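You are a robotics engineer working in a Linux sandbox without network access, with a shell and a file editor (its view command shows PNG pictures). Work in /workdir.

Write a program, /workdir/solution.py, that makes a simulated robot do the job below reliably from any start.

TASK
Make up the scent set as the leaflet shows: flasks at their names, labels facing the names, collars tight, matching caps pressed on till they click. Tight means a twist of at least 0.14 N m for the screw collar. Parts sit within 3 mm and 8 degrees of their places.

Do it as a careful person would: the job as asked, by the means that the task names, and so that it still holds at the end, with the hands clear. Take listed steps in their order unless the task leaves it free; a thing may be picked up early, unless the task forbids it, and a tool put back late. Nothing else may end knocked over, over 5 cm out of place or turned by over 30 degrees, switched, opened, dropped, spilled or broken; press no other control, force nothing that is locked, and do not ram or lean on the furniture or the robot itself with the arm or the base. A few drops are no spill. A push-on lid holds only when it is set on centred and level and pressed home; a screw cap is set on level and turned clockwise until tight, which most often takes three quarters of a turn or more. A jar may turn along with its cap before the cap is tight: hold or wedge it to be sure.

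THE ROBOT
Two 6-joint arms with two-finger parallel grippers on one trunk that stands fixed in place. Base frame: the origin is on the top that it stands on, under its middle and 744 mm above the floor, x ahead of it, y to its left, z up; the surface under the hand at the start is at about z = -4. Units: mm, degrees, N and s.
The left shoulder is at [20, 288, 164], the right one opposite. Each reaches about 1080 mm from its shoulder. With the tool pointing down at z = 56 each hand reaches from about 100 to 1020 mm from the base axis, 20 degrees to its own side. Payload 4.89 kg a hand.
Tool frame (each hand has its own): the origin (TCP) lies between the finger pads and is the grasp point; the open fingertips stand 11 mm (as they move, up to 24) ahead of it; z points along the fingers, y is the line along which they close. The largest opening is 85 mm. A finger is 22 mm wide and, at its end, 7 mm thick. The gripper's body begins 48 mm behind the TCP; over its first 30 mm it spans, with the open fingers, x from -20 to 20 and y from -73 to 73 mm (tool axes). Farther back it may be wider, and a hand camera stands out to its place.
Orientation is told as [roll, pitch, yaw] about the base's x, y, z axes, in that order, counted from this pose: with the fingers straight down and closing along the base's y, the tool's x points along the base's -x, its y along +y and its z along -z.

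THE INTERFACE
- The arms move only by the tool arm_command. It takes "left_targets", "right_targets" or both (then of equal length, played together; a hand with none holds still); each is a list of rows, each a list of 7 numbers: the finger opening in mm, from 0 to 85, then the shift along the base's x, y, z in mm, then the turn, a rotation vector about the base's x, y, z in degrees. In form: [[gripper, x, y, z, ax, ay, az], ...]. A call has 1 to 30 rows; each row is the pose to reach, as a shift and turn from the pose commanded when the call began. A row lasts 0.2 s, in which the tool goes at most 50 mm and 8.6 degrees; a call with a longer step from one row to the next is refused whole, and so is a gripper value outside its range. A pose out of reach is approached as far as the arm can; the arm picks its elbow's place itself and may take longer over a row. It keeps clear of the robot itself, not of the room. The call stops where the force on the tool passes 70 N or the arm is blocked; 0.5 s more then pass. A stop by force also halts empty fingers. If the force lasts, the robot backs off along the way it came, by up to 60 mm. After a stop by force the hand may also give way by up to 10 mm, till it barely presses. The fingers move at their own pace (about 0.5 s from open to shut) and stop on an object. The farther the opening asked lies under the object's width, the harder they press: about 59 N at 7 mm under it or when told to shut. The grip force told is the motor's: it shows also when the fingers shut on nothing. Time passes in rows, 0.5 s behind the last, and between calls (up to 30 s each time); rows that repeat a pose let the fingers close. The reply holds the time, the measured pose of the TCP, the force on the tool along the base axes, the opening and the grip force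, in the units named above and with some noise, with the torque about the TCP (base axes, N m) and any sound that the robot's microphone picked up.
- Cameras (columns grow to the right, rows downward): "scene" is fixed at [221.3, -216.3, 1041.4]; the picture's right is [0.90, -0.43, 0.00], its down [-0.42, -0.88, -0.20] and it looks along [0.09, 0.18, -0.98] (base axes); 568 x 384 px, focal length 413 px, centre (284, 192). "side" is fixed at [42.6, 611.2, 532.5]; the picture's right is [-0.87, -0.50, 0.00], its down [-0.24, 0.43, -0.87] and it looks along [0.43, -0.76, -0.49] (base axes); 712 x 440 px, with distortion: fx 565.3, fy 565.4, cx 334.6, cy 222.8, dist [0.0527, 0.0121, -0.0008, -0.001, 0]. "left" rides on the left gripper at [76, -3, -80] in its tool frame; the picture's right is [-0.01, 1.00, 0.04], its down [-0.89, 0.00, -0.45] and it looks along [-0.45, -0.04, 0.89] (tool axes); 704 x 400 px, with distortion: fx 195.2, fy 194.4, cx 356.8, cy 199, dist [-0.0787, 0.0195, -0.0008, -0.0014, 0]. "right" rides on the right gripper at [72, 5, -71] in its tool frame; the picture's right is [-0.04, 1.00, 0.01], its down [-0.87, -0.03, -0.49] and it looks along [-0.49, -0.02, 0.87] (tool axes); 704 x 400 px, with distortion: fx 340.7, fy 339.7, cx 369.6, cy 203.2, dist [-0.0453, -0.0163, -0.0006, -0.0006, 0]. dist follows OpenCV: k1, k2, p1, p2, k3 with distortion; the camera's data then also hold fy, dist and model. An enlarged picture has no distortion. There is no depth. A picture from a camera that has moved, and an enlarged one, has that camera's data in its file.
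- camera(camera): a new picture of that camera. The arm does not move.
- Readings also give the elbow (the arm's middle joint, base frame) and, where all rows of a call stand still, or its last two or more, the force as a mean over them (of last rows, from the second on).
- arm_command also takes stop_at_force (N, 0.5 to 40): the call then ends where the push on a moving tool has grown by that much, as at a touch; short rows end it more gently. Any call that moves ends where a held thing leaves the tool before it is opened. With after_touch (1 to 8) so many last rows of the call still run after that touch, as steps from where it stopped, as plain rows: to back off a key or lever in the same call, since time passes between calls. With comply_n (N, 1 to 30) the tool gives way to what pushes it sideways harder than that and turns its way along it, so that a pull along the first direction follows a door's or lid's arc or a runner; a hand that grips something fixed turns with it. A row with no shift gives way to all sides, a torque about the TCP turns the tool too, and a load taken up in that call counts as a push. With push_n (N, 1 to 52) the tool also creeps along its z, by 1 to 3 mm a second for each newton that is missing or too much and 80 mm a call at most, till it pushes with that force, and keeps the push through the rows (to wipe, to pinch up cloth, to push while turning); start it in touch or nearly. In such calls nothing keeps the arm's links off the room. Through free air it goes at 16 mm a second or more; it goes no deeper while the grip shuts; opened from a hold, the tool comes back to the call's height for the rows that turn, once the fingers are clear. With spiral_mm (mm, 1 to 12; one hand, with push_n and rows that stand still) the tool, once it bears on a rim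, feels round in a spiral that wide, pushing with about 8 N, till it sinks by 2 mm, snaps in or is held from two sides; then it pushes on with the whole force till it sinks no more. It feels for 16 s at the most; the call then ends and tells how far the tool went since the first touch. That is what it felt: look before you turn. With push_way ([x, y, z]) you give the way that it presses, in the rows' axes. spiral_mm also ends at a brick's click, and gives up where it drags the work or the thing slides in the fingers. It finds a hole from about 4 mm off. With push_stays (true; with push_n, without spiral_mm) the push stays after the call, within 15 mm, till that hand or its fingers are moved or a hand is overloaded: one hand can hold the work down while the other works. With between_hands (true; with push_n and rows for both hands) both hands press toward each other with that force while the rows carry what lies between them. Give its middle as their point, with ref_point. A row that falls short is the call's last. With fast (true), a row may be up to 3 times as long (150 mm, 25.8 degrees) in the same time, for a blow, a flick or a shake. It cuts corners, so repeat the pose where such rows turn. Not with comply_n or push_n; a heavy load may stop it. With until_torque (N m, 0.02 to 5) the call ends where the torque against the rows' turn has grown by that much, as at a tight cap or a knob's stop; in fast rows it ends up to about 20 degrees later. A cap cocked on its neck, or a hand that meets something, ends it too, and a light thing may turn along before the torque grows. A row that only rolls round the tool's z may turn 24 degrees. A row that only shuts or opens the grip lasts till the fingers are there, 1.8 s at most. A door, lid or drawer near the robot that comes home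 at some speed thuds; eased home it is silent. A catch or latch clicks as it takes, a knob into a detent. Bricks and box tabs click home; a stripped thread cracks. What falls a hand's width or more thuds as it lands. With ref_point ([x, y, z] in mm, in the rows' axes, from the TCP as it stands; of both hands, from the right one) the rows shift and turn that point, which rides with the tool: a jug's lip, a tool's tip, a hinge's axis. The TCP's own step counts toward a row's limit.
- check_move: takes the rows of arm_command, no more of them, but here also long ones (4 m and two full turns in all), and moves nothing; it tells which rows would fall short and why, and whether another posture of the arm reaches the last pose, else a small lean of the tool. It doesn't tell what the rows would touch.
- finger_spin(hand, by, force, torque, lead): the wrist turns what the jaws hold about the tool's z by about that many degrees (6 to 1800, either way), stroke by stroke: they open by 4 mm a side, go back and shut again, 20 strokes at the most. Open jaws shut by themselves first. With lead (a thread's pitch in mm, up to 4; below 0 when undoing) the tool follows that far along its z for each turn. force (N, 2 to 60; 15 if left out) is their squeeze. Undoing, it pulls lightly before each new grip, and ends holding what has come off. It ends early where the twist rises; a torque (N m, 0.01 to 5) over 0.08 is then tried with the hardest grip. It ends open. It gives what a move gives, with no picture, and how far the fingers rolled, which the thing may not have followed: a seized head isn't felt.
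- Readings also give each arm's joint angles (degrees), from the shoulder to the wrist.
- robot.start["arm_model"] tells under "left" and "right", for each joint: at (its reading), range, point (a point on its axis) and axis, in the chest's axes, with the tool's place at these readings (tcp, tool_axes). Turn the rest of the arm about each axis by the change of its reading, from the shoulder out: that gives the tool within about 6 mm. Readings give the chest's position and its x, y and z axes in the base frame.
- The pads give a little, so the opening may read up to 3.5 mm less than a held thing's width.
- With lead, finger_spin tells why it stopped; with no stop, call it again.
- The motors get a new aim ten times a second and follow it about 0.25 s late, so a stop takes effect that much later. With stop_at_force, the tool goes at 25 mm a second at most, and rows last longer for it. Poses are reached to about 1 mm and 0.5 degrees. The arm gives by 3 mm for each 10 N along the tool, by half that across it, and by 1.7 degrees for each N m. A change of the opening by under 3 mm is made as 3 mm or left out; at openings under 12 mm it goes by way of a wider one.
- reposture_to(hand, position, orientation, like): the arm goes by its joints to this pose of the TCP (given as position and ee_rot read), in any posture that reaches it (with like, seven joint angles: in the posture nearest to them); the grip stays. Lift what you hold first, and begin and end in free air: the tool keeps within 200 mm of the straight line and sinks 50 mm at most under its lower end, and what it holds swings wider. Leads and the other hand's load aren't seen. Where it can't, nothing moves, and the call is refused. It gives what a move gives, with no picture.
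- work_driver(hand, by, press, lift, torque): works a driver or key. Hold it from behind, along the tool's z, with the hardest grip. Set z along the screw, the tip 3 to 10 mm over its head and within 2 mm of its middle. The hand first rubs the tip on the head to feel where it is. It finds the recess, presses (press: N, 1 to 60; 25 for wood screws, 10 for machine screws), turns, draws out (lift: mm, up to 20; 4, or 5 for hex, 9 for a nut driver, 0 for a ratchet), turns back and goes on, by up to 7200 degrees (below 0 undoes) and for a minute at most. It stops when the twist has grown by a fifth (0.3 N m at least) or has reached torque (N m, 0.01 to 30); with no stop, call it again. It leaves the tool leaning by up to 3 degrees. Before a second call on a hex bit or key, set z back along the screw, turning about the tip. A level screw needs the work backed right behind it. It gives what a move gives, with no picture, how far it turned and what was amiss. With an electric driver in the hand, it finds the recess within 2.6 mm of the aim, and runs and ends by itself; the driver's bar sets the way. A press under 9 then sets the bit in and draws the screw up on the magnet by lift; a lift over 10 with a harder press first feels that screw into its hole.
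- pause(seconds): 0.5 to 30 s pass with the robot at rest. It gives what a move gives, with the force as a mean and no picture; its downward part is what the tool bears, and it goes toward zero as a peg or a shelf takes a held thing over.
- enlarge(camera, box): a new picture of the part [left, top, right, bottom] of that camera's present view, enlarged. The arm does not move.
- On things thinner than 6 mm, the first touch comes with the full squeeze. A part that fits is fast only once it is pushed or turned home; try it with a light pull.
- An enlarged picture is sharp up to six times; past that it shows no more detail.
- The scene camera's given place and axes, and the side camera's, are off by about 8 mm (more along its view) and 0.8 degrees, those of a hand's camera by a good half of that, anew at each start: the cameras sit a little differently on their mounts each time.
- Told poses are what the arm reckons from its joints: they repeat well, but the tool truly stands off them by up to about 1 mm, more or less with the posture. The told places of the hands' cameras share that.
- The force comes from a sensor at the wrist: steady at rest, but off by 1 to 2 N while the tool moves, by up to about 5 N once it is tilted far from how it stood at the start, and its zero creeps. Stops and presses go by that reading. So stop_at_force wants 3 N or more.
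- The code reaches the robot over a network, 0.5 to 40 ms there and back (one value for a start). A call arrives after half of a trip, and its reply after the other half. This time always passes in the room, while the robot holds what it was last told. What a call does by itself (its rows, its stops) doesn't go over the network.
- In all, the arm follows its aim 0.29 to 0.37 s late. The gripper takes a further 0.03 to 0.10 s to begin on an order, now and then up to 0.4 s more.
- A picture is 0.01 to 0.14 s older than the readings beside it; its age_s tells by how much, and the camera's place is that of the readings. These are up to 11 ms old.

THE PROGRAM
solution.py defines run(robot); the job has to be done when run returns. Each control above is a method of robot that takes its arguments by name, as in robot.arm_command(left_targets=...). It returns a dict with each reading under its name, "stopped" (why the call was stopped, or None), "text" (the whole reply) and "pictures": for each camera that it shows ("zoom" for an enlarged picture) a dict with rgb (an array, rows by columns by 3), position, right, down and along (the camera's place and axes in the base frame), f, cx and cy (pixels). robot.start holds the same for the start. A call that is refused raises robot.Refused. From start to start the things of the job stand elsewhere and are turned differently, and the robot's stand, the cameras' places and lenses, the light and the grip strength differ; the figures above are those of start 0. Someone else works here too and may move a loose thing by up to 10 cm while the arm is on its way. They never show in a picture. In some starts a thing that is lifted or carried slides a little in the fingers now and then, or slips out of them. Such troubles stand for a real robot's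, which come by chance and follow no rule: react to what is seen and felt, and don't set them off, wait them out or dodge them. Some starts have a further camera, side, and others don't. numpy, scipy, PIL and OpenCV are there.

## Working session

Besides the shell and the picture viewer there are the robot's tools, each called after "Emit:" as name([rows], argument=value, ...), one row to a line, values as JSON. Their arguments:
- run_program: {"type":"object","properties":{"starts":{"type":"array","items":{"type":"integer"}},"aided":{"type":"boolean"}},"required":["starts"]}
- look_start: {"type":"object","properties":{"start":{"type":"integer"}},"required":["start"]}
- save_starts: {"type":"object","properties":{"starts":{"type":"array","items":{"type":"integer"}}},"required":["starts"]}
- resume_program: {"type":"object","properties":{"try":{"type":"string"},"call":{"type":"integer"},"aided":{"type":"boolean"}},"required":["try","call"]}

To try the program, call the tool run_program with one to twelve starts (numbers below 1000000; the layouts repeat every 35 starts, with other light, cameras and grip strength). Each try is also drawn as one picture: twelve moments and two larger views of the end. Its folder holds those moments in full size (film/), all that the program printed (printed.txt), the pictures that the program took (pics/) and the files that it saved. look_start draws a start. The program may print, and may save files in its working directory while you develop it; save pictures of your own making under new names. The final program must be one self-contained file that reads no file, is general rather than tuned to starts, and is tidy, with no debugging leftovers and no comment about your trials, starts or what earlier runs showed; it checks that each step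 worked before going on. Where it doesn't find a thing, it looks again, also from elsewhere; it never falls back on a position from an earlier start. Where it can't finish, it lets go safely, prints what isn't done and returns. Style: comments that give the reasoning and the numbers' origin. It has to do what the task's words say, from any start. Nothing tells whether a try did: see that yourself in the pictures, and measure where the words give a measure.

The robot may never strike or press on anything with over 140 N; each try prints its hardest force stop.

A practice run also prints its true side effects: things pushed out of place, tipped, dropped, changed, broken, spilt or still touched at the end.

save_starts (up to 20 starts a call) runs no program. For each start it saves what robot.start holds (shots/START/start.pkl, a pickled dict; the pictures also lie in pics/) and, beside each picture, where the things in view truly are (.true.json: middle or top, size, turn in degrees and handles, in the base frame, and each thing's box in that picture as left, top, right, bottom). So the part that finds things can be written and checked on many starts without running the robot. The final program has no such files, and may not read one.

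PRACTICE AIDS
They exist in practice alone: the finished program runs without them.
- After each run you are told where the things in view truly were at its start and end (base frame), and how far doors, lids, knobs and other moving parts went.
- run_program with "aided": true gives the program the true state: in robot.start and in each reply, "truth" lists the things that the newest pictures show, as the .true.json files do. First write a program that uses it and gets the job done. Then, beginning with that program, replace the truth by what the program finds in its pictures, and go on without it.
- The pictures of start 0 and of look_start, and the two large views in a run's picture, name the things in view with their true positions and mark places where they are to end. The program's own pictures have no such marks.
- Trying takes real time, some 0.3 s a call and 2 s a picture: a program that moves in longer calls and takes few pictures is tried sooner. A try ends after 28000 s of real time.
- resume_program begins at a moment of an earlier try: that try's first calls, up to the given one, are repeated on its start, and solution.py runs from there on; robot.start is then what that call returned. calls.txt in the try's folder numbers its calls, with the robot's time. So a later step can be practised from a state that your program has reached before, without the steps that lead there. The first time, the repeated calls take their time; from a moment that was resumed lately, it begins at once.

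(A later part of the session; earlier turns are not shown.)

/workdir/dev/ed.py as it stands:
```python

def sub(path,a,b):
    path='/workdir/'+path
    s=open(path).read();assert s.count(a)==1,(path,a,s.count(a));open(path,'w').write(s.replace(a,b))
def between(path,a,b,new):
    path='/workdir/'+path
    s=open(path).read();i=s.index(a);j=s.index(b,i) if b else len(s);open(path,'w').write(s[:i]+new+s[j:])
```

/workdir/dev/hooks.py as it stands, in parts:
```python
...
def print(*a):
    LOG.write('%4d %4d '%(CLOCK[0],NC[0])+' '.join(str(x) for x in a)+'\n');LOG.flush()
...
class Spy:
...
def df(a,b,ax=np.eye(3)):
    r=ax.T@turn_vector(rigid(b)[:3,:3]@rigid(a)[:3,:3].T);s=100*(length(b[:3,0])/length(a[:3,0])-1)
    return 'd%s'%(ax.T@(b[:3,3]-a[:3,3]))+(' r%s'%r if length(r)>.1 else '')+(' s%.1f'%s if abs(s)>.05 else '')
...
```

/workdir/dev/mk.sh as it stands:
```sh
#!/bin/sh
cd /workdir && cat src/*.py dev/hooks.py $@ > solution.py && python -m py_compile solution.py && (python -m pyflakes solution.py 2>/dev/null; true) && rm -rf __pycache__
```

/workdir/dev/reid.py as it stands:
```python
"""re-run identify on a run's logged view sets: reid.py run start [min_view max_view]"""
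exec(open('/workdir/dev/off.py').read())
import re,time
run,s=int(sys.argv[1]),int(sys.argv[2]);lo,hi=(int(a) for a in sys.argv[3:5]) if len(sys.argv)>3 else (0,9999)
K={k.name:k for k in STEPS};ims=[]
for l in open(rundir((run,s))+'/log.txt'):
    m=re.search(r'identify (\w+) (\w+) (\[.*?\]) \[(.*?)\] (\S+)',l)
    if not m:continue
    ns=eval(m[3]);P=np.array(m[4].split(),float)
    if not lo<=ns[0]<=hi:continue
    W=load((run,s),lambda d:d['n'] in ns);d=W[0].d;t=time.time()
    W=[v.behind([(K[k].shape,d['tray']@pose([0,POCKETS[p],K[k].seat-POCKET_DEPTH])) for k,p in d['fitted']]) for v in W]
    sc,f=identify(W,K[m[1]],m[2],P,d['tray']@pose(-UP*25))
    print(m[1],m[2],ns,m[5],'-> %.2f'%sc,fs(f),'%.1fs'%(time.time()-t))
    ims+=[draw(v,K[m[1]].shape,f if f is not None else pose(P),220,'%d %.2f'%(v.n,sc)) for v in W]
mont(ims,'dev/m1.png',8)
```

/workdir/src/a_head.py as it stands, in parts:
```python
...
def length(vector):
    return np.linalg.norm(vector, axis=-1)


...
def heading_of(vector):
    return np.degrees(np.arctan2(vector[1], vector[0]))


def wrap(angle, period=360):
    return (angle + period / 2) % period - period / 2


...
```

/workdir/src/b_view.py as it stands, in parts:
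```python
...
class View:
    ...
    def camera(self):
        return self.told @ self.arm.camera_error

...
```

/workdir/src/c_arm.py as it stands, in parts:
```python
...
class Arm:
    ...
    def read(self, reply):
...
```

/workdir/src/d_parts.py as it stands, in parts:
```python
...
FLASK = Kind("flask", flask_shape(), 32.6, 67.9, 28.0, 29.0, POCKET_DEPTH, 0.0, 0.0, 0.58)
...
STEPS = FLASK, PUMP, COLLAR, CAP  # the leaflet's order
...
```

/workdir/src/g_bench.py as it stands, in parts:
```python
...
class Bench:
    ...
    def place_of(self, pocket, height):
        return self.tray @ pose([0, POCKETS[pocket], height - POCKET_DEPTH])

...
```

```bash
cd /workdir && cut -c11-260 runs/015_start2/log.txt
```

```text
left slant 89 wrist 32 16 row 12, 13, 14, 15, 16 (row 12: the arm would meet the robot's body; short by 23.0 mm and 6.0 degrees; no clear posture reaches the last pose from here; it does with the tool turned by [-10.0, 11.0, 0.0] degrees about the ba
left slant 74 wrist 20 18 row 14, 16, 17, 18 (row 14: the arm would meet the robot's body; short by 9.0 mm and 2.0 degrees; no clear posture reaches the last pose from here; it does with the tool turned by [-10.0, 11.0, -3.0] degrees about the base a
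left slant 104 wrist 51 18 row 16, 17, 18 (row 16: the arm would meet the robot's body; short by 10.0 mm and 0.0 degrees; another posture of the arm reaches the last pose)
left slant 59 wrist 13 20 row 15, 16, 17, 18, 19, 20 (row 15: the arm would meet the robot's body; short by 5.0 mm and 1.0 degrees; no clear posture reaches the last pose from here; it does with the tool turned by [-15.0, 1.0, 0.0] degrees about the 
left slant 119 wrist 69 20 row 18, 19, 20 (row 18: the arm would meet the robot's body; short by 30.0 mm and 0.0 degrees; another posture of the arm reaches the last pose)
left slant 45 wrist 9 22 row 17, 18, 19, 20, 21, 22 (row 17: the arm would meet the robot's body; short by 19.0 mm and 5.0 degrees; another posture of the arm reaches the last pose)
left slant 133 wrist 88 22 row 20, 21, 22 (row 20: the arm would meet the robot's body; short by 34.0 mm and 0.0 degrees; another posture of the arm reaches the last pose)
left slant 32 wrist 6 24 row 18, 19, 20, 21, 22, 23, 24 (row 18: the arm would meet the robot's body; short by 11.0 mm and 3.0 degrees; another posture of the arm reaches the last pose)
left slant 146 wrist 107 24 row 22, 23, 24 (row 22: the arm would meet the robot's body; short by 25.0 mm and 0.0 degrees; another posture of the arm reaches the last pose)
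left slant 89 wrist -148 17 row 13, 14, 15, 16, 17 (row 13: the arm would meet the robot's body; short by 22.0 mm and 6.0 degrees; no clear posture reaches the last pose from here; it does with the tool turned by [1.0, 15.0, 0.0] degrees about the ba
left slant 104 wrist -129 19 row 17, 18, 19 (row 17: the arm would meet the robot's body; short by 10.0 mm and 0.0 degrees; another posture of the arm reaches the last pose)
left slant 74 wrist -160 19 row 15, 16, 17, 18, 19 (row 15: the arm would meet the robot's body; short by 18.0 mm and 5.0 degrees; no clear posture reaches the last pose from here; it does with the tool turned by [1.0, 14.0, -4.0] degrees about the b
left slant 119 wrist -111 21 row 19, 20, 21 (row 19: the arm would meet the robot's body; short by 30.0 mm and 0.0 degrees; another posture of the arm reaches the last pose)
left slant 133 wrist -92 23 row 21, 22, 23 (row 21: the arm would meet the robot's body; short by 34.0 mm and 0.0 degrees; another posture of the arm reaches the last pose)
left slant 146 wrist -73 24 row 22, 23, 24 (row 22: the arm would meet the robot's body; short by 23.0 mm and 0.0 degrees; another posture of the arm reaches the last pose)
right slant 89 wrist 18 24 row 20, 21, 22, 23, 24 (row 20: the arm would meet the robot's body; short by 9.0 mm and 1.0 degrees; no clear posture reaches the last pose from here; it does with the tool turned by [11.0, 10.0, 0.0] degrees about the bas
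right slant 74 wrist 16 24 row 18, 19, 20, 21, 22, 23, 24 (row 18: the arm would meet the other arm; short by 40.0 mm and 4.0 degrees; no clear posture reaches the last pose from here; it does with the tool turned by [30.0, -1.0, 0.0] degrees about t
right slant 104 wrist 19 24 None
right slant 59 wrist 13 24 row 16, 17, 18, 19, 20, 21, 22, 23, 24 (row 16: the arm would meet the other arm; short by 41.0 mm and 5.0 degrees; no clear posture reaches the last pose from here)
right slant 119 wrist 18 24 None
right slant 45 wrist 11 24 row 15, 16, 17, 18, 19, 20, 21, 22, 23, 24 (row 15: the arm would meet the other arm; short by 43.0 mm and 5.0 degrees; no clear posture reaches the last pose from here)
right slant 133 wrist 17 24 None
right slant 32 wrist 8 24 row 14, 15, 16, 17, 18, 19, 20, 21, 22, 23, 24 (row 14: the arm would meet the other arm; short by 30.0 mm and 4.0 degrees; no clear posture reaches the last pose from here)
right slant 146 wrist 14 24 None
[100, 200, 100] 18 row 15, 16, 17, 18 (row 15: the arm would meet the other arm; short by 17.0 mm and 2.0 degrees; no clear posture reaches the last pose from here)
[150, 300, 100] 19 row 15, 16, 17, 18, 19 (row 15: the arm would meet the other arm; short by 16.0 mm and 2.0 degrees; no clear posture reaches the last pose from here)
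[30, 200, 100] 19 row 16, 17, 18, 19 (row 16: the arm would meet the other arm; short by 26.0 mm and 3.0 degrees; no clear posture reaches the last pose from here)
```

```bash
cd /workdir && python - <<'E'
exec(open('dev/ed.py').read())
between('dev/hooks.py','_run=run',None,'''def verdict(robot):
    j=J[0];T=robot.camera(camera='scene').get('truth')
    if not T:return
    T=T['things'] if isinstance(T,dict) else T
    bad=[];C=dict(rose='pink',violet='purple',lime='green',amber='orange');worst=0
    for p,sc in enumerate(j.scents):
        for k,n in zip(STEPS,(sc+' flask','spray pump','screw collar',C[sc]+' flask cap')):
            want=j.place_of(p,k.seat+k.top/2)[:3,3]
            c=[t for t in T if t['name']==n]
            if not c: bad.append((n,'unseen'));continue
            t=min(c,key=lambda t:length(t['centre']-want));e=t['centre']-want;worst=max(worst,abs(e).max())
            if abs(e).max()>2.5 or t['tilt']>3 or k is FLASK and abs(wrap(t['yaw']+90-heading_of(j.tray[:3,0])))>5: bad.append((n,p,e.round().tolist(),t['tilt']))
    print('VERDICT','OK' if not bad else bad,'worst %.1f'%worst,'tray moved',df(j.trays[j.arm],j.tray))
_run=run
def run(robot):
    try:_run(Spy(robot));verdict(robot)
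    except Exception: print(traceback.format_exc())
''')
E
cat > dev/sum.sh <<'E'
#!/bin/sh
# summary of a run's logs
for d in /workdir/runs/$1_*; do echo "== $(basename $d) $(grep -c '===== .* True' $d/log.txt) parts $(grep -o 'real [0-9]*' $d/log.txt | tail -1)"; grep -E "^ *[0-9]+ +[0-9]+ [A-Za-z]|Error|left the|spiral|thud|crack|is_down False" $d/log.txt | grep -v "Not done" | cut -c1-${2:-170} | head -${3:-14}; done
E
chmod +x dev/sum.sh; dev/mk.sh
```

```text
(no output)
```

Emit:
run_program(starts=[0,1,2,5,6,7,10,17,22,27,28,31], aided=true)

```text
start 0: the program ran to its end; ended at 1381 s after 833 calls; force stops 0; side effects: none; picture: runs/016_start0/film.png
truly, at the start (base frame, mm): rose flask middle [338.0, 209.0, 41.0], turned -140.0 degrees; spray pump middle [454.0, 157.0, 51.0], turned -91.0 degrees; violet flask middle [276.0, 59.0, 41.0], turned -111.0 degrees; spray pump middle [453.0, 108.0, 51.0], turned -129.0 degrees; lime flask middle [357.0, 57.0, 41.0], turned -56.0 degrees; spray pump middle [452.0, 59.0, 51.0], turned -113.0 degrees; amber flask middle [184.0, 140.0, 30.0], turned 101.0 degrees; spray pump middle [451.0, 11.0, 51.0], turned -91.0 degrees; screw collar middle [263.0, -321.0, 17.0], turned -91.0 degrees; pink flask cap middle [438.0, -334.0, 21.0], turned 105.0 degrees; screw collar middle [261.0, -385.0, 17.0], turned -91.0 degrees; purple flask cap middle [410.0, -386.0, 21.0], turned -123.0 degrees; screw collar middle [331.0, -323.0, 17.0], turned -91.0 degrees; green flask cap middle [351.0, -427.0, 21.0], turned -45.0 degrees; screw collar middle [423.0, -474.0, 17.0], turned -22.0 degrees; orange flask cap middle [474.0, -202.0, 21.0], turned 150.0 degrees
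truly, at the end (base frame, mm): rose flask middle [299.0, -36.0, 50.0], turned -92.0 degrees; spray pump middle [296.0, -169.0, 69.0], turned -121.0 degrees; violet flask middle [297.0, -103.0, 50.0], turned -90.0 degrees; spray pump middle [300.0, -36.0, 69.0], turned 126.0 degrees; lime flask middle [296.0, -169.0, 50.0], turned -92.0 degrees; spray pump middle [297.0, -102.0, 69.0], turned -128.0 degrees; amber flask middle [293.0, -235.0, 50.0], turned -91.0 degrees; spray pump middle [293.0, -235.0, 69.0], turned -91.0 degrees; screw collar middle [293.0, -235.0, 85.0], turned 61.0 degrees; pink flask cap middle [299.0, -36.0, 105.0], turned -137.0 degrees; screw collar middle [297.0, -103.0, 85.0], turned 28.0 degrees; purple flask cap middle [297.0, -103.0, 105.0], turned -78.0 degrees; screw collar middle [296.0, -169.0, 85.0], turned -10.0 degrees; green flask cap middle [296.0, -169.0, 105.0], turned 14.0 degrees; screw collar middle [299.0, -36.0, 85.0], turned 161.0 degrees; orange flask cap middle [293.0, -235.0, 105.0], turned 165.0 degrees

start 1: the program ran to its end; ended at 1632 s after 1061 calls; force stops 0; side effects: none; picture: runs/016_start1/film.png
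truly, at the start (base frame, mm): rose flask middle [355.0, 376.0, 27.0], turned -82.0 degrees; spray pump middle [445.0, 292.0, 48.0], turned -91.0 degrees; violet flask middle [273.0, 196.0, 37.0], turned -111.0 degrees; spray pump middle [444.0, 244.0, 48.0], turned -91.0 degrees; lime flask middle [351.0, 194.0, 37.0], turned -56.0 degrees; spray pump middle [443.0, 197.0, 48.0], turned -62.0 degrees; amber flask middle [197.0, 353.0, 27.0], turned 82.0 degrees; spray pump middle [442.0, 150.0, 48.0], turned -91.0 degrees; screw collar middle [261.0, -172.0, 14.0], turned -91.0 degrees; pink flask cap middle [368.0, -318.0, 18.0], turned 72.0 degrees; screw collar middle [261.0, -262.0, 14.0], turned -141.0 degrees; purple flask cap middle [448.0, -174.0, 18.0], turned 20.0 degrees; screw collar middle [327.0, -174.0, 14.0], turned -91.0 degrees; green flask cap middle [370.0, -124.0, 18.0], turned -62.0 degrees; screw collar middle [326.0, -235.0, 14.0], turned -91.0 degrees; orange flask cap middle [353.0, -205.0, 18.0], turned -109.0 degrees
truly, at the end (base frame, mm): rose flask middle [294.0, 104.0, 47.0], turned -92.0 degrees; spray pump middle [292.0, -26.0, 65.0], turned -102.0 degrees; violet flask middle [293.0, 39.0, 47.0], turned -91.0 degrees; spray pump middle [293.0, 40.0, 65.0], turned 161.0 degrees; lime flask middle [292.0, -25.0, 47.0], turned -90.0 degrees; spray pump middle [291.0, -90.0, 65.0], turned -156.0 degrees; amber flask middle [290.0, -89.0, 47.0], turned -90.0 degrees; spray pump middle [293.0, 104.0, 65.0], turned -35.0 degrees; screw collar middle [293.0, 39.0, 80.0], turned -103.0 degrees; pink flask cap middle [294.0, 104.0, 100.0], turned -139.0 degrees; screw collar middle [294.0, 104.0, 80.0], turned -103.0 degrees;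 purple flask cap middle [293.0, 39.0, 100.0], turned 34.0 degrees; screw collar middle [290.0, -89.0, 80.0], turned -29.0 degrees; green flask cap middle [292.0, -25.0, 100.0], turned -47.0 degrees; screw collar middle [292.0, -25.0, 80.0], turned -85.0 degrees; orange flask cap middle [290.0, -89.0, 100.0], turned -95.0 degrees

start 2: the program ran to its end; ended at 1596 s after 1216 calls; force stops 1, the hardest at 82 N; side effects: none; picture: runs/016_start2/film.png
truly, at the start (base frame, mm): rose flask middle [383.0, 398.0, 40.0], turned 17.0 degrees; spray pump middle [439.0, 347.0, 50.0], turned 103.0 degrees; violet flask middle [252.0, 354.0, 40.0], turned -66.0 degrees; spray pump middle [437.0, 300.0, 50.0], turned -106.0 degrees; lime flask middle [344.0, 252.0, 40.0], turned -57.0 degrees; spray pump middle [436.0, 253.0, 50.0], turned -92.0 degrees; amber flask middle [248.0, 449.0, 12.0], turned 177.0 degrees; spray pump middle [434.0, 206.0, 50.0], turned 110.0 degrees; screw collar middle [248.0, -113.0, 17.0], turned -92.0 degrees; pink flask cap middle [397.0, -191.0, 21.0], turned 171.0 degrees; screw collar middle [432.0, -99.0, 17.0], turned -159.0 degrees; purple flask cap middle [385.0, -43.0, 21.0], turned -148.0 degrees; screw collar middle [350.0, -153.0, 17.0], turned -24.0 degrees; green flask cap middle [391.0, -267.0, 21.0], turned 101.0 degrees; screw collar middle [312.0, -176.0, 17.0], turned -92.0 degrees; orange flask cap middle [228.0, -207.0, 21.0], turned -37.0 degrees
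truly, at the end (base frame, mm): rose flask middle [287.0, 163.0, 49.0], turned -92.0 degrees; spray pump middle [286.0, 163.0, 67.0], turned 101.0 degrees; violet flask middle [284.0, 99.0, 49.0], turned -92.0 degrees; spray pump middle [285.0, 99.0, 67.0], turned -109.0 degrees; lime flask middle [282.0, 35.0, 49.0], turned -92.0 degrees; spray pump middle [396.0, 276.0, 17.0], turned -67.0 degrees; amber flask middle [248.0, 449.0, 12.0], turned 177.0 degrees; spray pump middle [282.0, 35.0, 67.0], turned 166.0 degrees; screw collar middle [284.0, 99.0, 82.0], turned -68.0 degrees; pink flask cap middle [287.0, 163.0, 102.0], turned -23.0 degrees; screw collar middle [433.0, -99.0, 17.0], turned -159.0 degrees; purple flask cap middle [284.0, 99.0, 102.0], turned -163.0 degrees; screw collar middle [287.0, 163.0, 82.0], turned 32.0 degrees; green flask cap middle [282.0, 35.0, 102.0], turned -139.0 degrees; screw collar middle [282.0, 35.0, 82.0], turned -67.0 degrees; orange flask cap middle [228.0, -206.0, 21.0], turned -37.0 degrees

start 5: the program ran to its end; ended at 1175 s after 720 calls; force stops 0; side effects: none; picture: runs/016_start5/film.png
truly, at the start (base frame, mm): rose flask middle [296.0, 163.0, 27.0], turned 114.0 degrees; spray pump middle [441.0, 70.0, 48.0], turned 74.0 degrees; violet flask middle [249.0, 98.0, 38.0], turned 174.0 degrees; spray pump middle [438.0, 23.0, 48.0], turned -92.0 degrees; lime flask middle [344.0, -26.0, 38.0], turned -57.0 degrees; spray pump middle [436.0, -25.0, 48.0], turned -92.0 degrees; amber flask middle [225.0, 140.0, 38.0], turned 20.0 degrees; spray pump middle [434.0, -73.0, 48.0], turned -92.0 degrees; screw collar middle [244.0, -394.0, 15.0], turned -92.0 degrees; pink flask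 cap middle [426.0, -335.0, 19.0], turned -111.0 degrees; screw collar middle [241.0, -456.0, 15.0], turned -92.0 degrees; purple flask cap middle [353.0, -376.0, 19.0], turned -32.0 degrees; screw collar middle [342.0, -476.0, 15.0], turned 153.0 degrees; green flask cap middle [381.0, -543.0, 19.0], turned -84.0 degrees; screw collar middle [308.0, -459.0, 15.0], turned -92.0 degrees; orange flask cap middle [429.0, -427.0, 19.0], turned 165.0 degrees
truly, at the end (base frame, mm): rose flask middle [284.0, -116.0, 47.0], turned -92.0 degrees; spray pump middle [279.0, -247.0, 65.0], turned 52.0 degrees; violet flask middle [281.0, -182.0, 47.0], turned -92.0 degrees; spray pump middle [281.0, -182.0, 65.0], turned -27.0 degrees; lime flask middle [278.0, -247.0, 47.0], turned -92.0 degrees; spray pump middle [285.0, -117.0, 65.0], turned -121.0 degrees; amber flask middle [275.0, -311.0, 47.0], turned -92.0 degrees; spray pump middle [276.0, -311.0, 65.0], turned -133.0 degrees; screw collar middle [278.0, -247.0, 81.0], turned -162.0 degrees; pink flask cap middle [284.0, -116.0, 101.0], turned -115.0 degrees; screw collar middle [281.0, -182.0, 81.0], turned -129.0 degrees; purple flask cap middle [281.0, -182.0, 101.0], turned 13.0 degrees; screw collar middle [284.0, -116.0, 81.0], turned 152.0 degrees; green flask cap middle [278.0, -247.0, 101.0], turned -68.0 degrees; screw collar middle [275.0, -311.0, 81.0], turned -113.0 degrees; orange flask cap middle [275.0, -311.0, 101.0], turned -165.0 degrees

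start 6: the program ran to its end; ended at 2272 s after 1718 calls; force stops 0; side effects: none; picture: runs/016_start6/film.png
truly, at the start (base frame, mm): rose flask middle [336.0, 287.0, 42.0], turned -21.0 degrees; spray pump middle [428.0, 264.0, 53.0], turned 21.0 degrees; violet flask middle [209.0, 248.0, 42.0], turned -80.0 degrees; spray pump middle [425.0, 214.0, 53.0], turned -101.0 degrees; lime flask middle [325.0, 167.0, 42.0], turned -59.0 degrees; spray pump middle [421.0, 165.0, 53.0], turned -79.0 degrees; amber flask middle [260.0, 325.0, 42.0], turned -69.0 degrees; spray pump middle [393.0, 107.0, 49.0], turned 154.0 degrees; screw collar middle [210.0, -211.0, 18.0], turned -94.0 degrees; pink flask cap middle [335.0, -292.0, 22.0], turned -152.0 degrees; screw collar middle [195.0, -308.0, 18.0], turned 174.0 degrees; purple flask cap middle [257.0, -322.0, 22.0], turned 97.0 degrees; screw collar middle [319.0, -150.0, 18.0], turned 132.0 degrees; green flask cap middle [448.0, -134.0, 22.0], turned -26.0 degrees; screw collar middle [359.0, -324.0, 18.0], turned -1.0 degrees; orange flask cap middle [369.0, -206.0, 22.0], turned -55.0 degrees
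truly, at the end (base frame, mm): rose flask middle [309.0, 31.0, 52.0], turned -142.0 degrees; spray pump middle [149.0, -92.0, 68.0], turned -122.0 degrees; violet flask middle [256.0, -10.0, 51.0], turned -142.0 degrees; spray pump middle [202.0, -52.0, 69.0], turned 121.0 degrees; lime flask middle [202.0, -52.0, 50.0], turned -142.0 degrees; spray pump middle [256.0, -10.0, 70.0], turned -140.0 degrees; amber flask middle [149.0, -92.0, 49.0], turned -141.0 degrees; spray pump middle [309.0, 31.0, 71.0], turned 79.0 degrees; screw collar middle [202.0, -52.0, 85.0], turned -119.0 degrees; pink flask cap middle [335.0, -291.0, 22.0], turned -152.0 degrees; screw collar middle [255.0, -10.0, 86.0], turned -97.0 degrees; purple flask cap middle [257.0, -322.0, 22.0], turned 97.0 degrees; screw collar middle [149.0, -92.0, 84.0], turned -51.0 degrees; green flask cap middle [448.0, -134.0, 22.0], turned -26.0 degrees; screw collar middle [308.0, 31.0, 87.0], turned 20.0 degrees; orange flask cap middle [369.0, -205.0, 22.0], turned -55.0 degrees

start 7: the program ran to its end; ended at 1307 s after 857 calls; force stops 0; side effects: none; picture: runs/016_start7/film.png
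truly, at the start (base frame, mm): rose flask middle [246.0, 395.0, 42.0], turned -97.0 degrees; spray pump middle [450.0, 387.0, 53.0], turned 8.0 degrees; violet flask middle [268.0, 289.0, 42.0], turned -112.0 degrees; spray pump middle [448.0, 338.0, 53.0], turned -92.0 degrees; lime flask middle [350.0, 286.0, 42.0], turned -57.0 degrees; spray pump middle [447.0, 288.0, 53.0], turned -125.0 degrees; amber flask middle [313.0, 430.0, 42.0], turned -108.0 degrees; spray pump middle [445.0, 239.0, 53.0], turned 15.0 degrees; screw collar middle [251.0, -98.0, 18.0], turned -92.0 degrees; pink flask cap middle [423.0, -33.0, 22.0], turned 169.0 degrees; screw collar middle [247.0, -205.0, 18.0], turned -9.0 degrees; purple flask cap middle [396.0, -252.0, 22.0], turned -57.0 degrees; screw collar middle [365.0, -75.0, 18.0], turned 14.0 degrees; green flask cap middle [343.0, -201.0, 22.0], turned -175.0 degrees; screw collar middle [480.0, -112.0, 18.0], turned -53.0 degrees; orange flask cap middle [401.0, -153.0, 22.0], turned 37.0 degrees
truly, at the end (base frame, mm): rose flask middle [289.0, 191.0, 52.0], turned -92.0 degrees; spray pump middle [287.0, 124.0, 71.0], turned -86.0 degrees; violet flask middle [287.0, 124.0, 52.0], turned -90.0 degrees; spray pump middle [289.0, 191.0, 71.0], turned -92.0 degrees; lime flask middle [285.0, 56.0, 52.0], turned -90.0 degrees; spray pump middle [447.0, 288.0, 53.0], turned -125.0 degrees; amber flask middle [283.0, -11.0, 52.0], turned -92.0 degrees; spray pump middle [285.0, 56.0, 71.0], turned 2.0 degrees; screw collar middle [287.0, 124.0, 87.0], turned 159.0 degrees; pink flask cap middle [289.0, 191.0, 108.0], turned -151.0 degrees; screw collar middle [289.0, 191.0, 87.0], turned -110.0 degrees; purple flask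 cap middle [287.0, 124.0, 108.0], turned 3.0 degrees; screw collar middle [285.0, 56.0, 87.0], turned -95.0 degrees; green flask cap middle [285.0, 56.0, 108.0], turned -144.0 degrees; screw collar middle [480.0, -112.0, 18.0], turned -53.0 degrees; orange flask cap middle [401.0, -152.0, 22.0], turned 37.0 degrees

start 10: the program ran to its end; ended at 1191 s after 723 calls; force stops 0; side effects: none; picture: runs/016_start10/film.png
truly, at the start (base frame, mm): rose flask middle [343.0, 240.0, 40.0], turned 131.0 degrees; spray pump middle [446.0, 217.0, 50.0], turned -74.0 degrees; violet flask middle [281.0, 88.0, 40.0], turned -108.0 degrees; spray pump middle [445.0, 144.0, 50.0], turned -176.0 degrees; lime flask middle [357.0, 90.0, 40.0], turned -53.0 degrees; spray pump middle [447.0, 98.0, 50.0], turned -88.0 degrees; amber flask middle [292.0, 172.0, 40.0], turned -73.0 degrees; spray pump middle [454.0, 25.0, 50.0], turned 125.0 degrees; screw collar middle [288.0, -272.0, 18.0], turned -88.0 degrees; pink flask cap middle [395.0, -245.0, 21.0], turned 144.0 degrees; screw collar middle [485.0, -216.0, 18.0], turned 63.0 degrees; purple flask cap middle [261.0, -359.0, 21.0], turned 148.0 degrees; screw collar middle [353.0, -270.0, 18.0], turned -88.0 degrees; green flask cap middle [456.0, -475.0, 11.0], turned 133.0 degrees; screw collar middle [447.0, -344.0, 18.0], turned 46.0 degrees; orange flask cap middle [364.0, -397.0, 21.0], turned 33.0 degrees
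truly, at the end (base frame, mm): rose flask middle [307.0, -1.0, 49.0], turned -88.0 degrees; spray pump middle [310.0, -126.0, 67.0], turned -74.0 degrees; violet flask middle [309.0, -65.0, 49.0], turned -88.0 degrees; spray pump middle [313.0, -191.0, 67.0], turned 100.0 degrees; lime flask middle [311.0, -127.0, 49.0], turned -88.0 degrees; spray pump middle [306.0, -2.0, 67.0], turned -57.0 degrees; amber flask middle [313.0, -190.0, 49.0], turned -88.0 degrees; spray pump middle [309.0, -65.0, 67.0], turned 169.0 degrees; screw collar middle [309.0, -65.0, 82.0], turned 39.0 degrees; pink flask cap middle [307.0, -1.0, 101.0], turned 148.0 degrees; screw collar middle [313.0, -190.0, 82.0], turned -117.0 degrees; purple flask cap middle [309.0, -65.0, 101.0], turned 93.0 degrees; screw collar middle [311.0, -127.0, 82.0], turned 46.0 degrees; green flask cap middle [311.0, -127.0, 101.0], turned -168.0 degrees; screw collar middle [307.0, -1.0, 82.0], turned -95.0 degrees; orange flask cap middle [313.0, -190.0, 101.0], turned 92.0 degrees

start 17: the program ran to its end; ended at 1100 s after 708 calls; force stops 0; side effects: none; picture: runs/016_start17/film.png
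truly, at the start (base frame, mm): rose flask middle [199.0, 108.0, 36.0], turned 174.0 degrees; spray pump middle [404.0, 109.0, 46.0], turned -116.0 degrees; violet flask middle [242.0, -13.0, 36.0], turned -103.0 degrees; spray pump middle [410.0, 60.0, 46.0], turned -83.0 degrees; lime flask middle [322.0, -4.0, 36.0], turned -48.0 degrees; spray pump middle [415.0, 12.0, 46.0], turned -1.0 degrees; amber flask middle [263.0, 118.0, 36.0], turned -85.0 degrees; spray pump middle [431.0, -64.0, 46.0], turned -129.0 degrees; screw collar middle [281.0, -391.0, 12.0], turned -83.0 degrees; pink flask cap middle [395.0, -429.0, 16.0], turned 97.0 degrees; screw collar middle [258.0, -502.0, 12.0], turned 171.0 degrees; purple flask cap middle [439.0, -360.0, 16.0], turned -158.0 degrees; screw collar middle [348.0, -383.0, 12.0], turned -83.0 degrees; green flask cap middle [408.0, -528.0, 16.0], turned -37.0 degrees; screw collar middle [356.0, -446.0, 12.0], turned -83.0 degrees; orange flask cap middle [388.0, -261.0, 16.0], turned -131.0 degrees
truly, at the end (base frame, mm): rose flask middle [277.0, -104.0, 45.0], turned -83.0 degrees; spray pump middle [299.0, -302.0, 64.0], turned -155.0 degrees; violet flask middle [284.0, -171.0, 45.0], turned -83.0 degrees; spray pump middle [293.0, -236.0, 64.0], turned -97.0 degrees; lime flask middle [292.0, -236.0, 45.0], turned -83.0 degrees; spray pump middle [284.0, -171.0, 64.0], turned -21.0 degrees; amber flask middle [300.0, -302.0, 45.0], turned -83.0 degrees; spray pump middle [277.0, -104.0, 64.0], turned -171.0 degrees; screw collar middle [284.0, -171.0, 80.0], turned -64.0 degrees; pink flask cap middle [277.0, -104.0, 100.0], turned 155.0 degrees; screw collar middle [277.0, -104.0, 80.0], turned -124.0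 degrees; purple flask cap middle [284.0, -171.0, 100.0], turned -126.0 degrees; screw collar middle [300.0, -302.0, 80.0], turned 61.0 degrees; green flask cap middle [292.0, -236.0, 100.0], turned 22.0 degrees; screw collar middle [292.0, -236.0, 80.0], turned 25.0 degrees; orange flask cap middle [300.0, -302.0, 100.0], turned -156.0 degrees

start 22: the program ran to its end; ended at 2058 s after 1695 calls; force stops 0; side effects: none; picture: runs/016_start22/film.png
truly, at the start (base frame, mm): rose flask middle [299.0, 332.0, 35.0], turned -121.0 degrees; spray pump middle [415.0, 287.0, 45.0], turned -85.0 degrees; violet flask middle [220.0, 275.0, 35.0], turned 142.0 degrees; spray pump middle [419.0, 240.0, 45.0], turned -105.0 degrees; lime flask middle [331.0, 180.0, 35.0], turned -50.0 degrees; spray pump middle [423.0, 192.0, 45.0], turned -147.0 degrees; amber flask middle [173.0, 320.0, 24.0], turned 110.0 degrees; spray pump middle [427.0, 145.0, 45.0], turned -17.0 degrees; screw collar middle [278.0, -196.0, 12.0], turned -85.0 degrees; pink flask cap middle [431.0, -318.0, 16.0], turned -88.0 degrees; screw collar middle [225.0, -282.0, 1.0], turned -20.0 degrees; purple flask cap middle [373.0, -77.0, 16.0], turned -153.0 degrees; screw collar middle [345.0, -190.0, 12.0], turned -85.0 degrees; green flask cap middle [400.0, -391.0, 4.0], turned 2.0 degrees; screw collar middle [450.0, -165.0, 12.0], turned 141.0 degrees; orange flask cap middle [274.0, -305.0, 16.0], turned 176.0 degrees
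truly, at the end (base frame, mm): rose flask middle [336.0, -196.0, 18.0], turned 36.0 degrees; spray pump middle [459.0, -218.0, 17.0], turned -106.0 degrees; violet flask middle [289.0, 18.0, 44.0], turned -84.0 degrees; spray pump middle [290.0, 18.0, 62.0], turned -65.0 degrees; lime flask middle [436.0, -213.0, 18.0], turned -102.0 degrees; spray pump middle [320.0, -214.0, 17.0], turned 140.0 degrees; amber flask middle [300.0, -110.0, 44.0], turned -85.0 degrees; spray pump middle [300.0, -110.0, 62.0], turned 24.0 degrees; screw collar middle [309.0, -227.0, 18.0], turned 139.0 degrees; pink flask cap middle [431.0, -318.0, 16.0], turned -88.0 degrees; screw collar middle [300.0, -110.0, 78.0], turned 23.0 degrees; purple flask cap middle [289.0, 18.0, 98.0], turned -94.0 degrees; screw collar middle [475.0, -221.0, 18.0], turned -102.0 degrees; green flask cap middle [400.0, -391.0, 4.0], turned 2.0 degrees; screw collar middle [289.0, 18.0, 78.0], turned -136.0 degrees; orange flask cap middle [300.0, -110.0, 98.0], turned 62.0 degrees

start 27: the program ran to its end; ended at 1791 s after 1222 calls; force stops 0; side effects: none; picture: runs/016_start27/film.png
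truly, at the start (base frame, mm): rose flask middle [307.0, 491.0, 25.0], turned -57.0 degrees; spray pump middle [396.0, 413.0, 45.0], turned -85.0 degrees; violet flask middle [239.0, 301.0, 35.0], turned -105.0 degrees; spray pump middle [400.0, 367.0, 45.0], turned 102.0 degrees; lime flask middle [315.0, 309.0, 35.0], turned -50.0 degrees; spray pump middle [404.0, 321.0, 45.0], turned -85.0 degrees; amber flask middle [187.0, 384.0, 35.0], turned -126.0 degrees; spray pump middle [408.0, 275.0, 45.0], turned -85.0 degrees; screw collar middle [267.0, -58.0, 13.0], turned -85.0 degrees; pink flask cap middle [394.0, 68.0, 17.0], turned -47.0 degrees; screw collar middle [215.0, -163.0, 3.0], turned -164.0 degrees; purple flask cap middle [473.0, -47.0, 17.0], turned -29.0 degrees; screw collar middle [332.0, -52.0, 13.0], turned -85.0 degrees; green flask cap middle [403.0, -208.0, 17.0], turned -177.0 degrees; screw collar middle [337.0, -112.0, 13.0], turned -85.0 degrees; orange flask cap middle [402.0, -105.0, 17.0], turned 15.0 degrees
truly, at the end (base frame, mm): rose flask middle [271.0, 204.0, 45.0], turned -85.0 degrees; spray pump middle [282.0, 89.0, 62.0], turned -125.0 degrees; violet flask middle [276.0, 151.0, 44.0], turned -85.0 degrees; spray pump middle [276.0, 151.0, 62.0], turned -26.0 degrees; lime flask middle [282.0, 89.0, 44.0], turned -84.0 degrees; spray pump middle [272.0, 192.0, 58.0], turned -30.0 degrees; amber flask middle [287.0, 26.0, 44.0], turned -85.0 degrees; spray pump middle [322.0, 296.0, 13.0], turned 175.0 degrees; screw collar middle [282.0, 89.0, 77.0], turned 44.0 degrees; pink flask cap middle [406.0, -34.0, 17.0], turned 174.0 degrees; screw collar middle [273.0, 182.0, 69.0], turned 25.0 degrees; purple flask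 cap middle [276.0, 150.0, 98.0], turned -20.0 degrees; screw collar middle [332.0, -52.0, 13.0], turned -85.0 degrees; green flask cap middle [282.0, 89.0, 96.0], turned -130.0 degrees; screw collar middle [276.0, 151.0, 77.0], turned 63.0 degrees; orange flask cap middle [402.0, -104.0, 17.0], turned 15.0 degrees

start 28: the program ran to its end; ended at 898 s after 585 calls; force stops 0; side effects: none; picture: runs/016_start28/film.png
truly, at the start (base frame, mm): rose flask middle [357.0, 313.0, 44.0], turned 165.0 degrees; spray pump middle [476.0, 318.0, 54.0], turned -96.0 degrees; violet flask middle [290.0, 236.0, 44.0], turned -116.0 degrees; spray pump middle [470.0, 269.0, 54.0], turned 39.0 degrees; lime flask middle [370.0, 227.0, 44.0], turned -61.0 degrees; spray pump middle [465.0, 221.0, 54.0], turned 97.0 degrees; amber flask middle [180.0, 310.0, 15.0], turned 90.0 degrees; spray pump middle [459.0, 172.0, 54.0], turned 129.0 degrees; screw collar middle [243.0, -141.0, 20.0], turned -96.0 degrees; pink flask cap middle [270.0, -225.0, 24.0], turned 90.0 degrees; screw collar middle [468.0, -55.0, 20.0], turned -174.0 degrees; purple flask cap middle [256.0, -269.0, 24.0], turned -81.0 degrees; screw collar middle [310.0, -149.0, 20.0], turned -96.0 degrees; green flask cap middle [350.0, -114.0, 24.0], turned -132.0 degrees; screw collar middle [382.0, -298.0, 20.0], turned -176.0 degrees; orange flask cap middle [400.0, -202.0, 24.0], turned 93.0 degrees
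truly, at the end (base frame, mm): rose flask middle [303.0, 139.0, 53.0], turned -97.0 degrees; spray pump middle [288.0, 7.0, 72.0], turned -112.0 degrees; violet flask middle [295.0, 73.0, 53.0], turned -96.0 degrees; spray pump middle [295.0, 73.0, 72.0], turned -69.0 degrees; lime flask middle [288.0, 7.0, 53.0], turned -96.0 degrees; spray pump middle [302.0, 139.0, 72.0], turned 101.0 degrees; amber flask middle [180.0, 310.0, 15.0], turned 90.0 degrees; spray pump middle [459.0, 173.0, 54.0], turned 129.0 degrees; screw collar middle [295.0, 73.0, 88.0], turned -43.0 degrees; pink flask cap middle [303.0, 139.0, 108.0], turned 104.0 degrees; screw collar middle [468.0, -55.0, 20.0], turned -174.0 degrees; purple flask cap middle [295.0, 73.0, 108.0], turned -21.0 degrees; screw collar middle [288.0, 7.0, 88.0], turned -12.0 degrees; green flask cap middle [288.0, 7.0, 108.0], turned -101.0 degrees; screw collar middle [303.0, 139.0, 88.0], turned -19.0 degrees; orange flask cap middle [400.0, -202.0, 24.0], turned 93.0 degrees

start 31: the program ran to its end; ended at 195 s after 849 calls; force stops 0; side effects: none; picture: runs/016_start31/film.png
truly, at the start (base frame, mm): rose flask middle [264.0, 503.0, 10.0], turned -173.0 degrees; spray pump middle [419.0, 419.0, 49.0], turned 47.0 degrees; violet flask middle [157.0, 379.0, 27.0], turned -69.0 degrees; spray pump middle [423.0, 371.0, 49.0], turned -85.0 degrees; lime flask middle [334.0, 310.0, 38.0], turned -50.0 degrees; spray pump middle [427.0, 323.0, 49.0], turned 129.0 degrees; amber flask middle [214.0, 407.0, 38.0], turned 22.0 degrees; spray pump middle [430.0, 275.0, 49.0], turned -85.0 degrees; screw collar middle [280.0, -71.0, 15.0], turned -85.0 degrees; pink flask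 cap middle [442.0, -164.0, 19.0], turned 106.0 degrees; screw collar middle [433.0, 78.0, 15.0], turned 85.0 degrees; purple flask cap middle [278.0, -168.0, 19.0], turned 103.0 degrees; screw collar middle [347.0, -65.0, 15.0], turned -85.0 degrees; green flask cap middle [424.0, -105.0, 19.0], turned -174.0 degrees; screw collar middle [352.0, -128.0, 15.0], turned -85.0 degrees; orange flask cap middle [391.0, 54.0, 19.0], turned -121.0 degrees
truly, at the end (base frame, mm): rose flask middle [264.0, 503.0, 10.0], turned -173.0 degrees; spray pump middle [419.0, 419.0, 49.0], turned 47.0 degrees; violet flask middle [157.0, 379.0, 27.0], turned -69.0 degrees; spray pump middle [423.0, 371.0, 49.0], turned -85.0 degrees; lime flask middle [334.0, 310.0, 38.0], turned -50.0 degrees; spray pump middle [427.0, 323.0, 49.0], turned 129.0 degrees; amber flask middle [214.0, 407.0, 38.0], turned 22.0 degrees; spray pump middle [430.0, 275.0, 49.0], turned -85.0 degrees; screw collar middle [280.0, -71.0, 15.0], turned -85.0 degrees; pink flask cap middle [442.0, -164.0, 19.0], turned 106.0 degrees; screw collar middle [433.0, 78.0, 15.0], turned 85.0 degrees; purple flask cap middle [278.0, -168.0, 19.0], turned 103.0 degrees; screw collar middle [347.0, -65.0, 15.0], turned -85.0 degrees; green flask cap middle [424.0, -105.0, 19.0], turned -174.0 degrees; screw collar middle [352.0, -128.0, 15.0], turned -85.0 degrees; orange flask cap middle [391.0, 54.0, 19.0], turned -121.0 degrees
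```

```bash
cd /workdir && dev/sum.sh 016
```

```text
== 016_start0 16 parts real 1890
 347  271   is_down False gap 3.3
 981  603   is_down False gap 6.1
 987  609   is_down False gap 5.9
1005  610    > {'push_n': 8, 'spiral_mm': 2.5} [296.3, -35.2, 127.6] F [-1.1, -1.9, 8.0] w 25.6 {'the right tool went since the first touch': [-0.1, 2.5, 0.5]}
1005  611   is_down False gap 6.2
1011  617   is_down False gap 6.3
1028  618    > {'push_n': 8, 'spiral_mm': 2.5} [294.8, -37.1, 127.5] F [1.1, -2.7, 7.5] w 25.6 {'the right tool went since the first touch': [-1.9, 1.7, 0.2]}
1028  619   is_down False gap 6.6
1034  625   is_down False gap 6.2
1052  626    > {'push_n': 8, 'spiral_mm': 2.5} [294.0, -34.6, 127.9] F [1.5, -2.7, 8.4] w 25.6 {'the right tool went since the first touch': [-1.9, 2.2, 0.5]}
1052  627   is_down False gap 6.9
1058  633   is_down False gap 6.3
1075  634    > {'push_n': 8, 'spiral_mm': 2.5} [296.2, -35.8, 127.9] F [-0.1, -1.9, 7.4] w 25.6 {'the right tool went since the first touch': [-0.3, 2.1, 0.4]}
1075  635   is_down False gap 6.7
== 016_start1 16 parts real 2057
 656  569 amber pump: the left arm finds no pump
 779  679 rose collar: the fingers, 0 mm apart, don't hold the collar
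1369  892   is_down False gap 5.0
1376  898   is_down False gap 5.0
1393  899    > {'push_n': 8, 'spiral_mm': 2.5} [293.7, 105.6, 122.0] F [0.6, -1.4, 8.6] w 24.8 {'the right tool went since the first touch': [-0.4, 1.4, 0.1]}
1393  900   is_down False gap 5.0
1399  906   is_down False gap 8.5
1417  907    > {'push_n': 8, 'spiral_mm': 2.5} [292.8, 102.9, 121.7] F [4.1, -1.1, 9.2] w 24.8 {'the right tool went since the first touch': [-1.3, -0.7, 0.1]}
1417  908   is_down False gap 8.5
1424  916   is_down False gap 7.1
1441  917    > {'push_n': 8, 'spiral_mm': 2.5} [296.3, 107.4, 120.0] F [2.3, -0.8, 6.9] w 24.8 {'the right tool went since the first touch': [0.1, 1.0, -0.1]}
1441  918   is_down False gap 7.2
1446  923   is_down False gap 7.2
1463  924    > {'push_n': 8, 'spiral_mm': 2.5} [295.7, 107.9, 120.4] F [1.9, -0.6, 6.6] w 24.8 {'the right tool went since the first touch': [-0.3, 0.7, 0.0]}
== 016_start10 16 parts real 1588
 543  375   is_down False gap 4.5
 888  501   is_down False gap 6.7
 893  506   is_down False gap 6.3
 911  507    > {'push_n': 8, 'spiral_mm': 2.5} [309.1, 2.0, 121.2] F [-1.5, 0.0, 7.5] w 24.7 {'the right tool went since the first touch': [0.7, 0.6, 0.1]}
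 911  508   is_down False gap 6.8
 916  513   is_down False gap 6.8
 933  514    > {'push_n': 8, 'spiral_mm': 2.5} [307.8, 3.6, 121.5] F [-0.4, -2.0, 7.6] w 24.7 {'the right tool went since the first touch': [-0.7, 1.7, 0.5]}
 933  515   is_down False gap 7.4
 938  520   is_down False gap 6.8
 955  521    > {'push_n': 8, 'spiral_mm': 2.5} [308.3, 4.4, 121.6] F [-0.7, -2.5, 7.3] w 24.7 {'the right tool went since the first touch': [-0.4, 2.3, 0.5]}
 955  522   is_down False gap 7.3
 962  530   is_down False gap 3.9
 980  531    > {'push_n': 8, 'spiral_mm': 2.5} [307.5, -1.5, 117.8] F [-0.1, 0.4, 7.7] w 24.7 {'the right tool went since the first touch': [-0.1, -2.2, -0.2]}
 980  532   is_down False gap 3.2
== 016_start17 16 parts real 1451
 713  509   is_down False gap 5.3
 949  602   is_down False gap 5.4
 956  608   is_down False gap 5.6
 973  609    > {'push_n': 8, 'spiral_mm': 2.5} [274.5, -106.9, 117.1] F [-0.7, -0.5, 2.3] w 26.8 {'stopped': 'stopped in row 3 (right hand): it sank and bears again, or i
1082  693   is_down False gap 5.9
1099  707 VERDICT OK worst 1.8 tray moved d[ 0.3 -0.6  0.0]
== 016_start2 12 parts real 2220
 159  139   is_down False gap 14.0
 216  205 amber flask: the flask is out of the left arm's reach
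 236  240 amber flask: the flask is out of the right arm's reach
 246  263 rose pump: the tray was not found
 248  285 rose pump: the tray was not found
 250  307 rose pump: the tray was not found
 252  329 rose pump: the tray was not found
 255  351 rose pump: the tray was not found
 373  500   is_down False gap 2.2
 384  506   is_down False gap 2.8
 395  512   is_down False gap 2.8
 406  518   is_down False gap 3.1
 417  524   is_down False gap 3.0
 418  525 rose pump: the pump does not go in
== 016_start22 12 parts real 2374
 507  417 rose collar: the fingers, 0 mm apart, don't hold the collar
 582  481   is_down False gap 2.1
 584  483 rose collar: the pump is no longer where it was
 703  592 rose collar: the pump is no longer where it was
 735  616 rose collar: the pump is no longer where it was
 771  640 rose collar: the pump is no longer where it was
 861  707 rose collar: the pump is no longer where it was
 896  731 rose collar: the pump is no longer where it was
 929  755 rose collar: the pump is no longer where it was
 965  779 rose collar: the pump is no longer where it was
1000  803 rose collar: the pump is no longer where it was
1015  831 violet collar: the tray was not found
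1017  853 violet collar: the tray was not found
1019  875 violet collar: the tray was not found
== 016_start27 12 parts real 2132
  86   82    > {} [316.4, 460.5, 183.8] F [-0.9, -0.1, 1.0] w 0.0 {'stopped': 'stopped in row 6 (left hand): the held thing left the tool; the commanded pose is now the '
  86   82 rose flask: the left arm stopped in row 6 (left hand): the held thing left the tool; the commanded pose is now the measured one
 560  476   is_down False gap 3.6
 571  482   is_down False gap 4.2
 581  488   is_down False gap 3.6
 592  494   is_down False gap 3.2
 602  500   is_down False gap 3.3
 604  501 amber pump: the pump does not go in
 652  549 amber pump: the hand met something on its way down to the pump
 673  564 amber pump: the hand met something on its way down to the pump
 692  579 amber pump: the hand met something on its way down to the pump
 712  594 amber pump: the hand met something on its way down to the pump
 737  612 amber pump: the hand met something on its way down to the pump
 760  629 amber pump: the hand met something on its way down to the pump
== 016_start28 12 parts real 1101
 205  167 amber flask: the left arm stopped in row 23 (left hand): the arm was blocked (arm near the robot's body); the commanded pose is now the measured one
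 209  174 amber flask: the left arm stopped in row 11 (left hand): the arm was blocked (arm near the robot's body); the commanded pose is now the measured one
 218  207 amber flask: the flask is out of the left arm's reach
 237  244 amber flask: the flask is out of the right arm's reach
 371  340   is_down False gap 3.7
 809  520   is_down False gap 5.2
 897  584 VERDICT [('amber flask', 3, [-99.0, 369.0, -39.0], 90), ('spray pump', 3, [9.0, 66.0, 0.0], 0), ('screw collar', 3, [9.0, 66.0, -0.0], 0), ('orange flask cap', 
== 016_start31 0 parts real 327
  89   92 rose flask: the hand met something on its way down to the flask
  98  126 rose flask: the flask is out of the left arm's reach
 116  179 rose flask: the flask is out of the right arm's reach
 123  202 violet flask: the tray was not found
 125  224 violet flask: the tray was not found
 127  246 violet flask: the tray was not found
 129  268 violet flask: the tray was not found
 132  290 violet flask: the tray was not found
 135  313 violet flask: the tray was not found
 137  335 violet flask: the tray was not found
 139  357 violet flask: the tray was not found
 141  379 violet flask: the tray was not found
 144  401 violet flask: the tray was not found
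 147  424 lime flask: the tray was not found
== 016_start5 16 parts real 1487
 788  540   is_down False gap 4.5
1175  719 VERDICT OK worst 1.6 tray moved d[ 0.1 -0.1  0.0]
== 016_start6 10 parts real 3416
 477  393   is_down False gap 46.7
 539  448   is_down False gap 4.9
 546  454   is_down False gap 4.8
 564  455    > {'push_n': 8, 'spiral_mm': 2.5} [257.3, 74.3, 109.3] F [1.6, 2.0, 6.9] w 24.8 {'the right tool went since the first touch': [-3.5, -1.7, -4.0]}
 870  585   is_down False gap 5.2
 877  591   is_down False gap 5.3
 894  592    > {'push_n': 8, 'spiral_mm': 2.5} [198.3, -44.6, 108.5] F [1.1, -5.3, 8.6] w 24.3 {'the right tool went since the first touch': [-0.3, -0.4, -3.9]}
1006  620 lime collar: the tray is no longer where it was
1053  671   is_down False gap 16.5
1059  676   is_down False gap 16.4
1076  677    > {'push_n': 8, 'spiral_mm': 2.5} [291.0, 51.4, 125.4] F [1.1, -3.5, 8.6] w 25.1 {'the right tool went since the first touch': [-2.0, 1.3, 0.6]}
1076  678   is_down False gap 17.0
1082  683   is_down False gap 16.7
1099  684    > {'push_n': 8, 'spiral_mm': 2.5} [292.8, 48.3, 124.8] F [1.3, 1.5, 6.8] w 25.1 {'the right tool went since the first touch': [0.1, -2.5, -0.1]}
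== 016_start7 13 parts real 1617
 596  489 amber pump: the left arm finds no pump
 763  630 amber pump: the right arm finds no pump
1306  856 VERDICT [('spray pump', 3, [4.0, 68.0, 1.0], 0), ('screw collar', 3, [4.0, 68.0, -0.0], 0), ('orange flask cap', 3, [120.0, -140.0, -85.0], 0)] worst 140.1 tray
```

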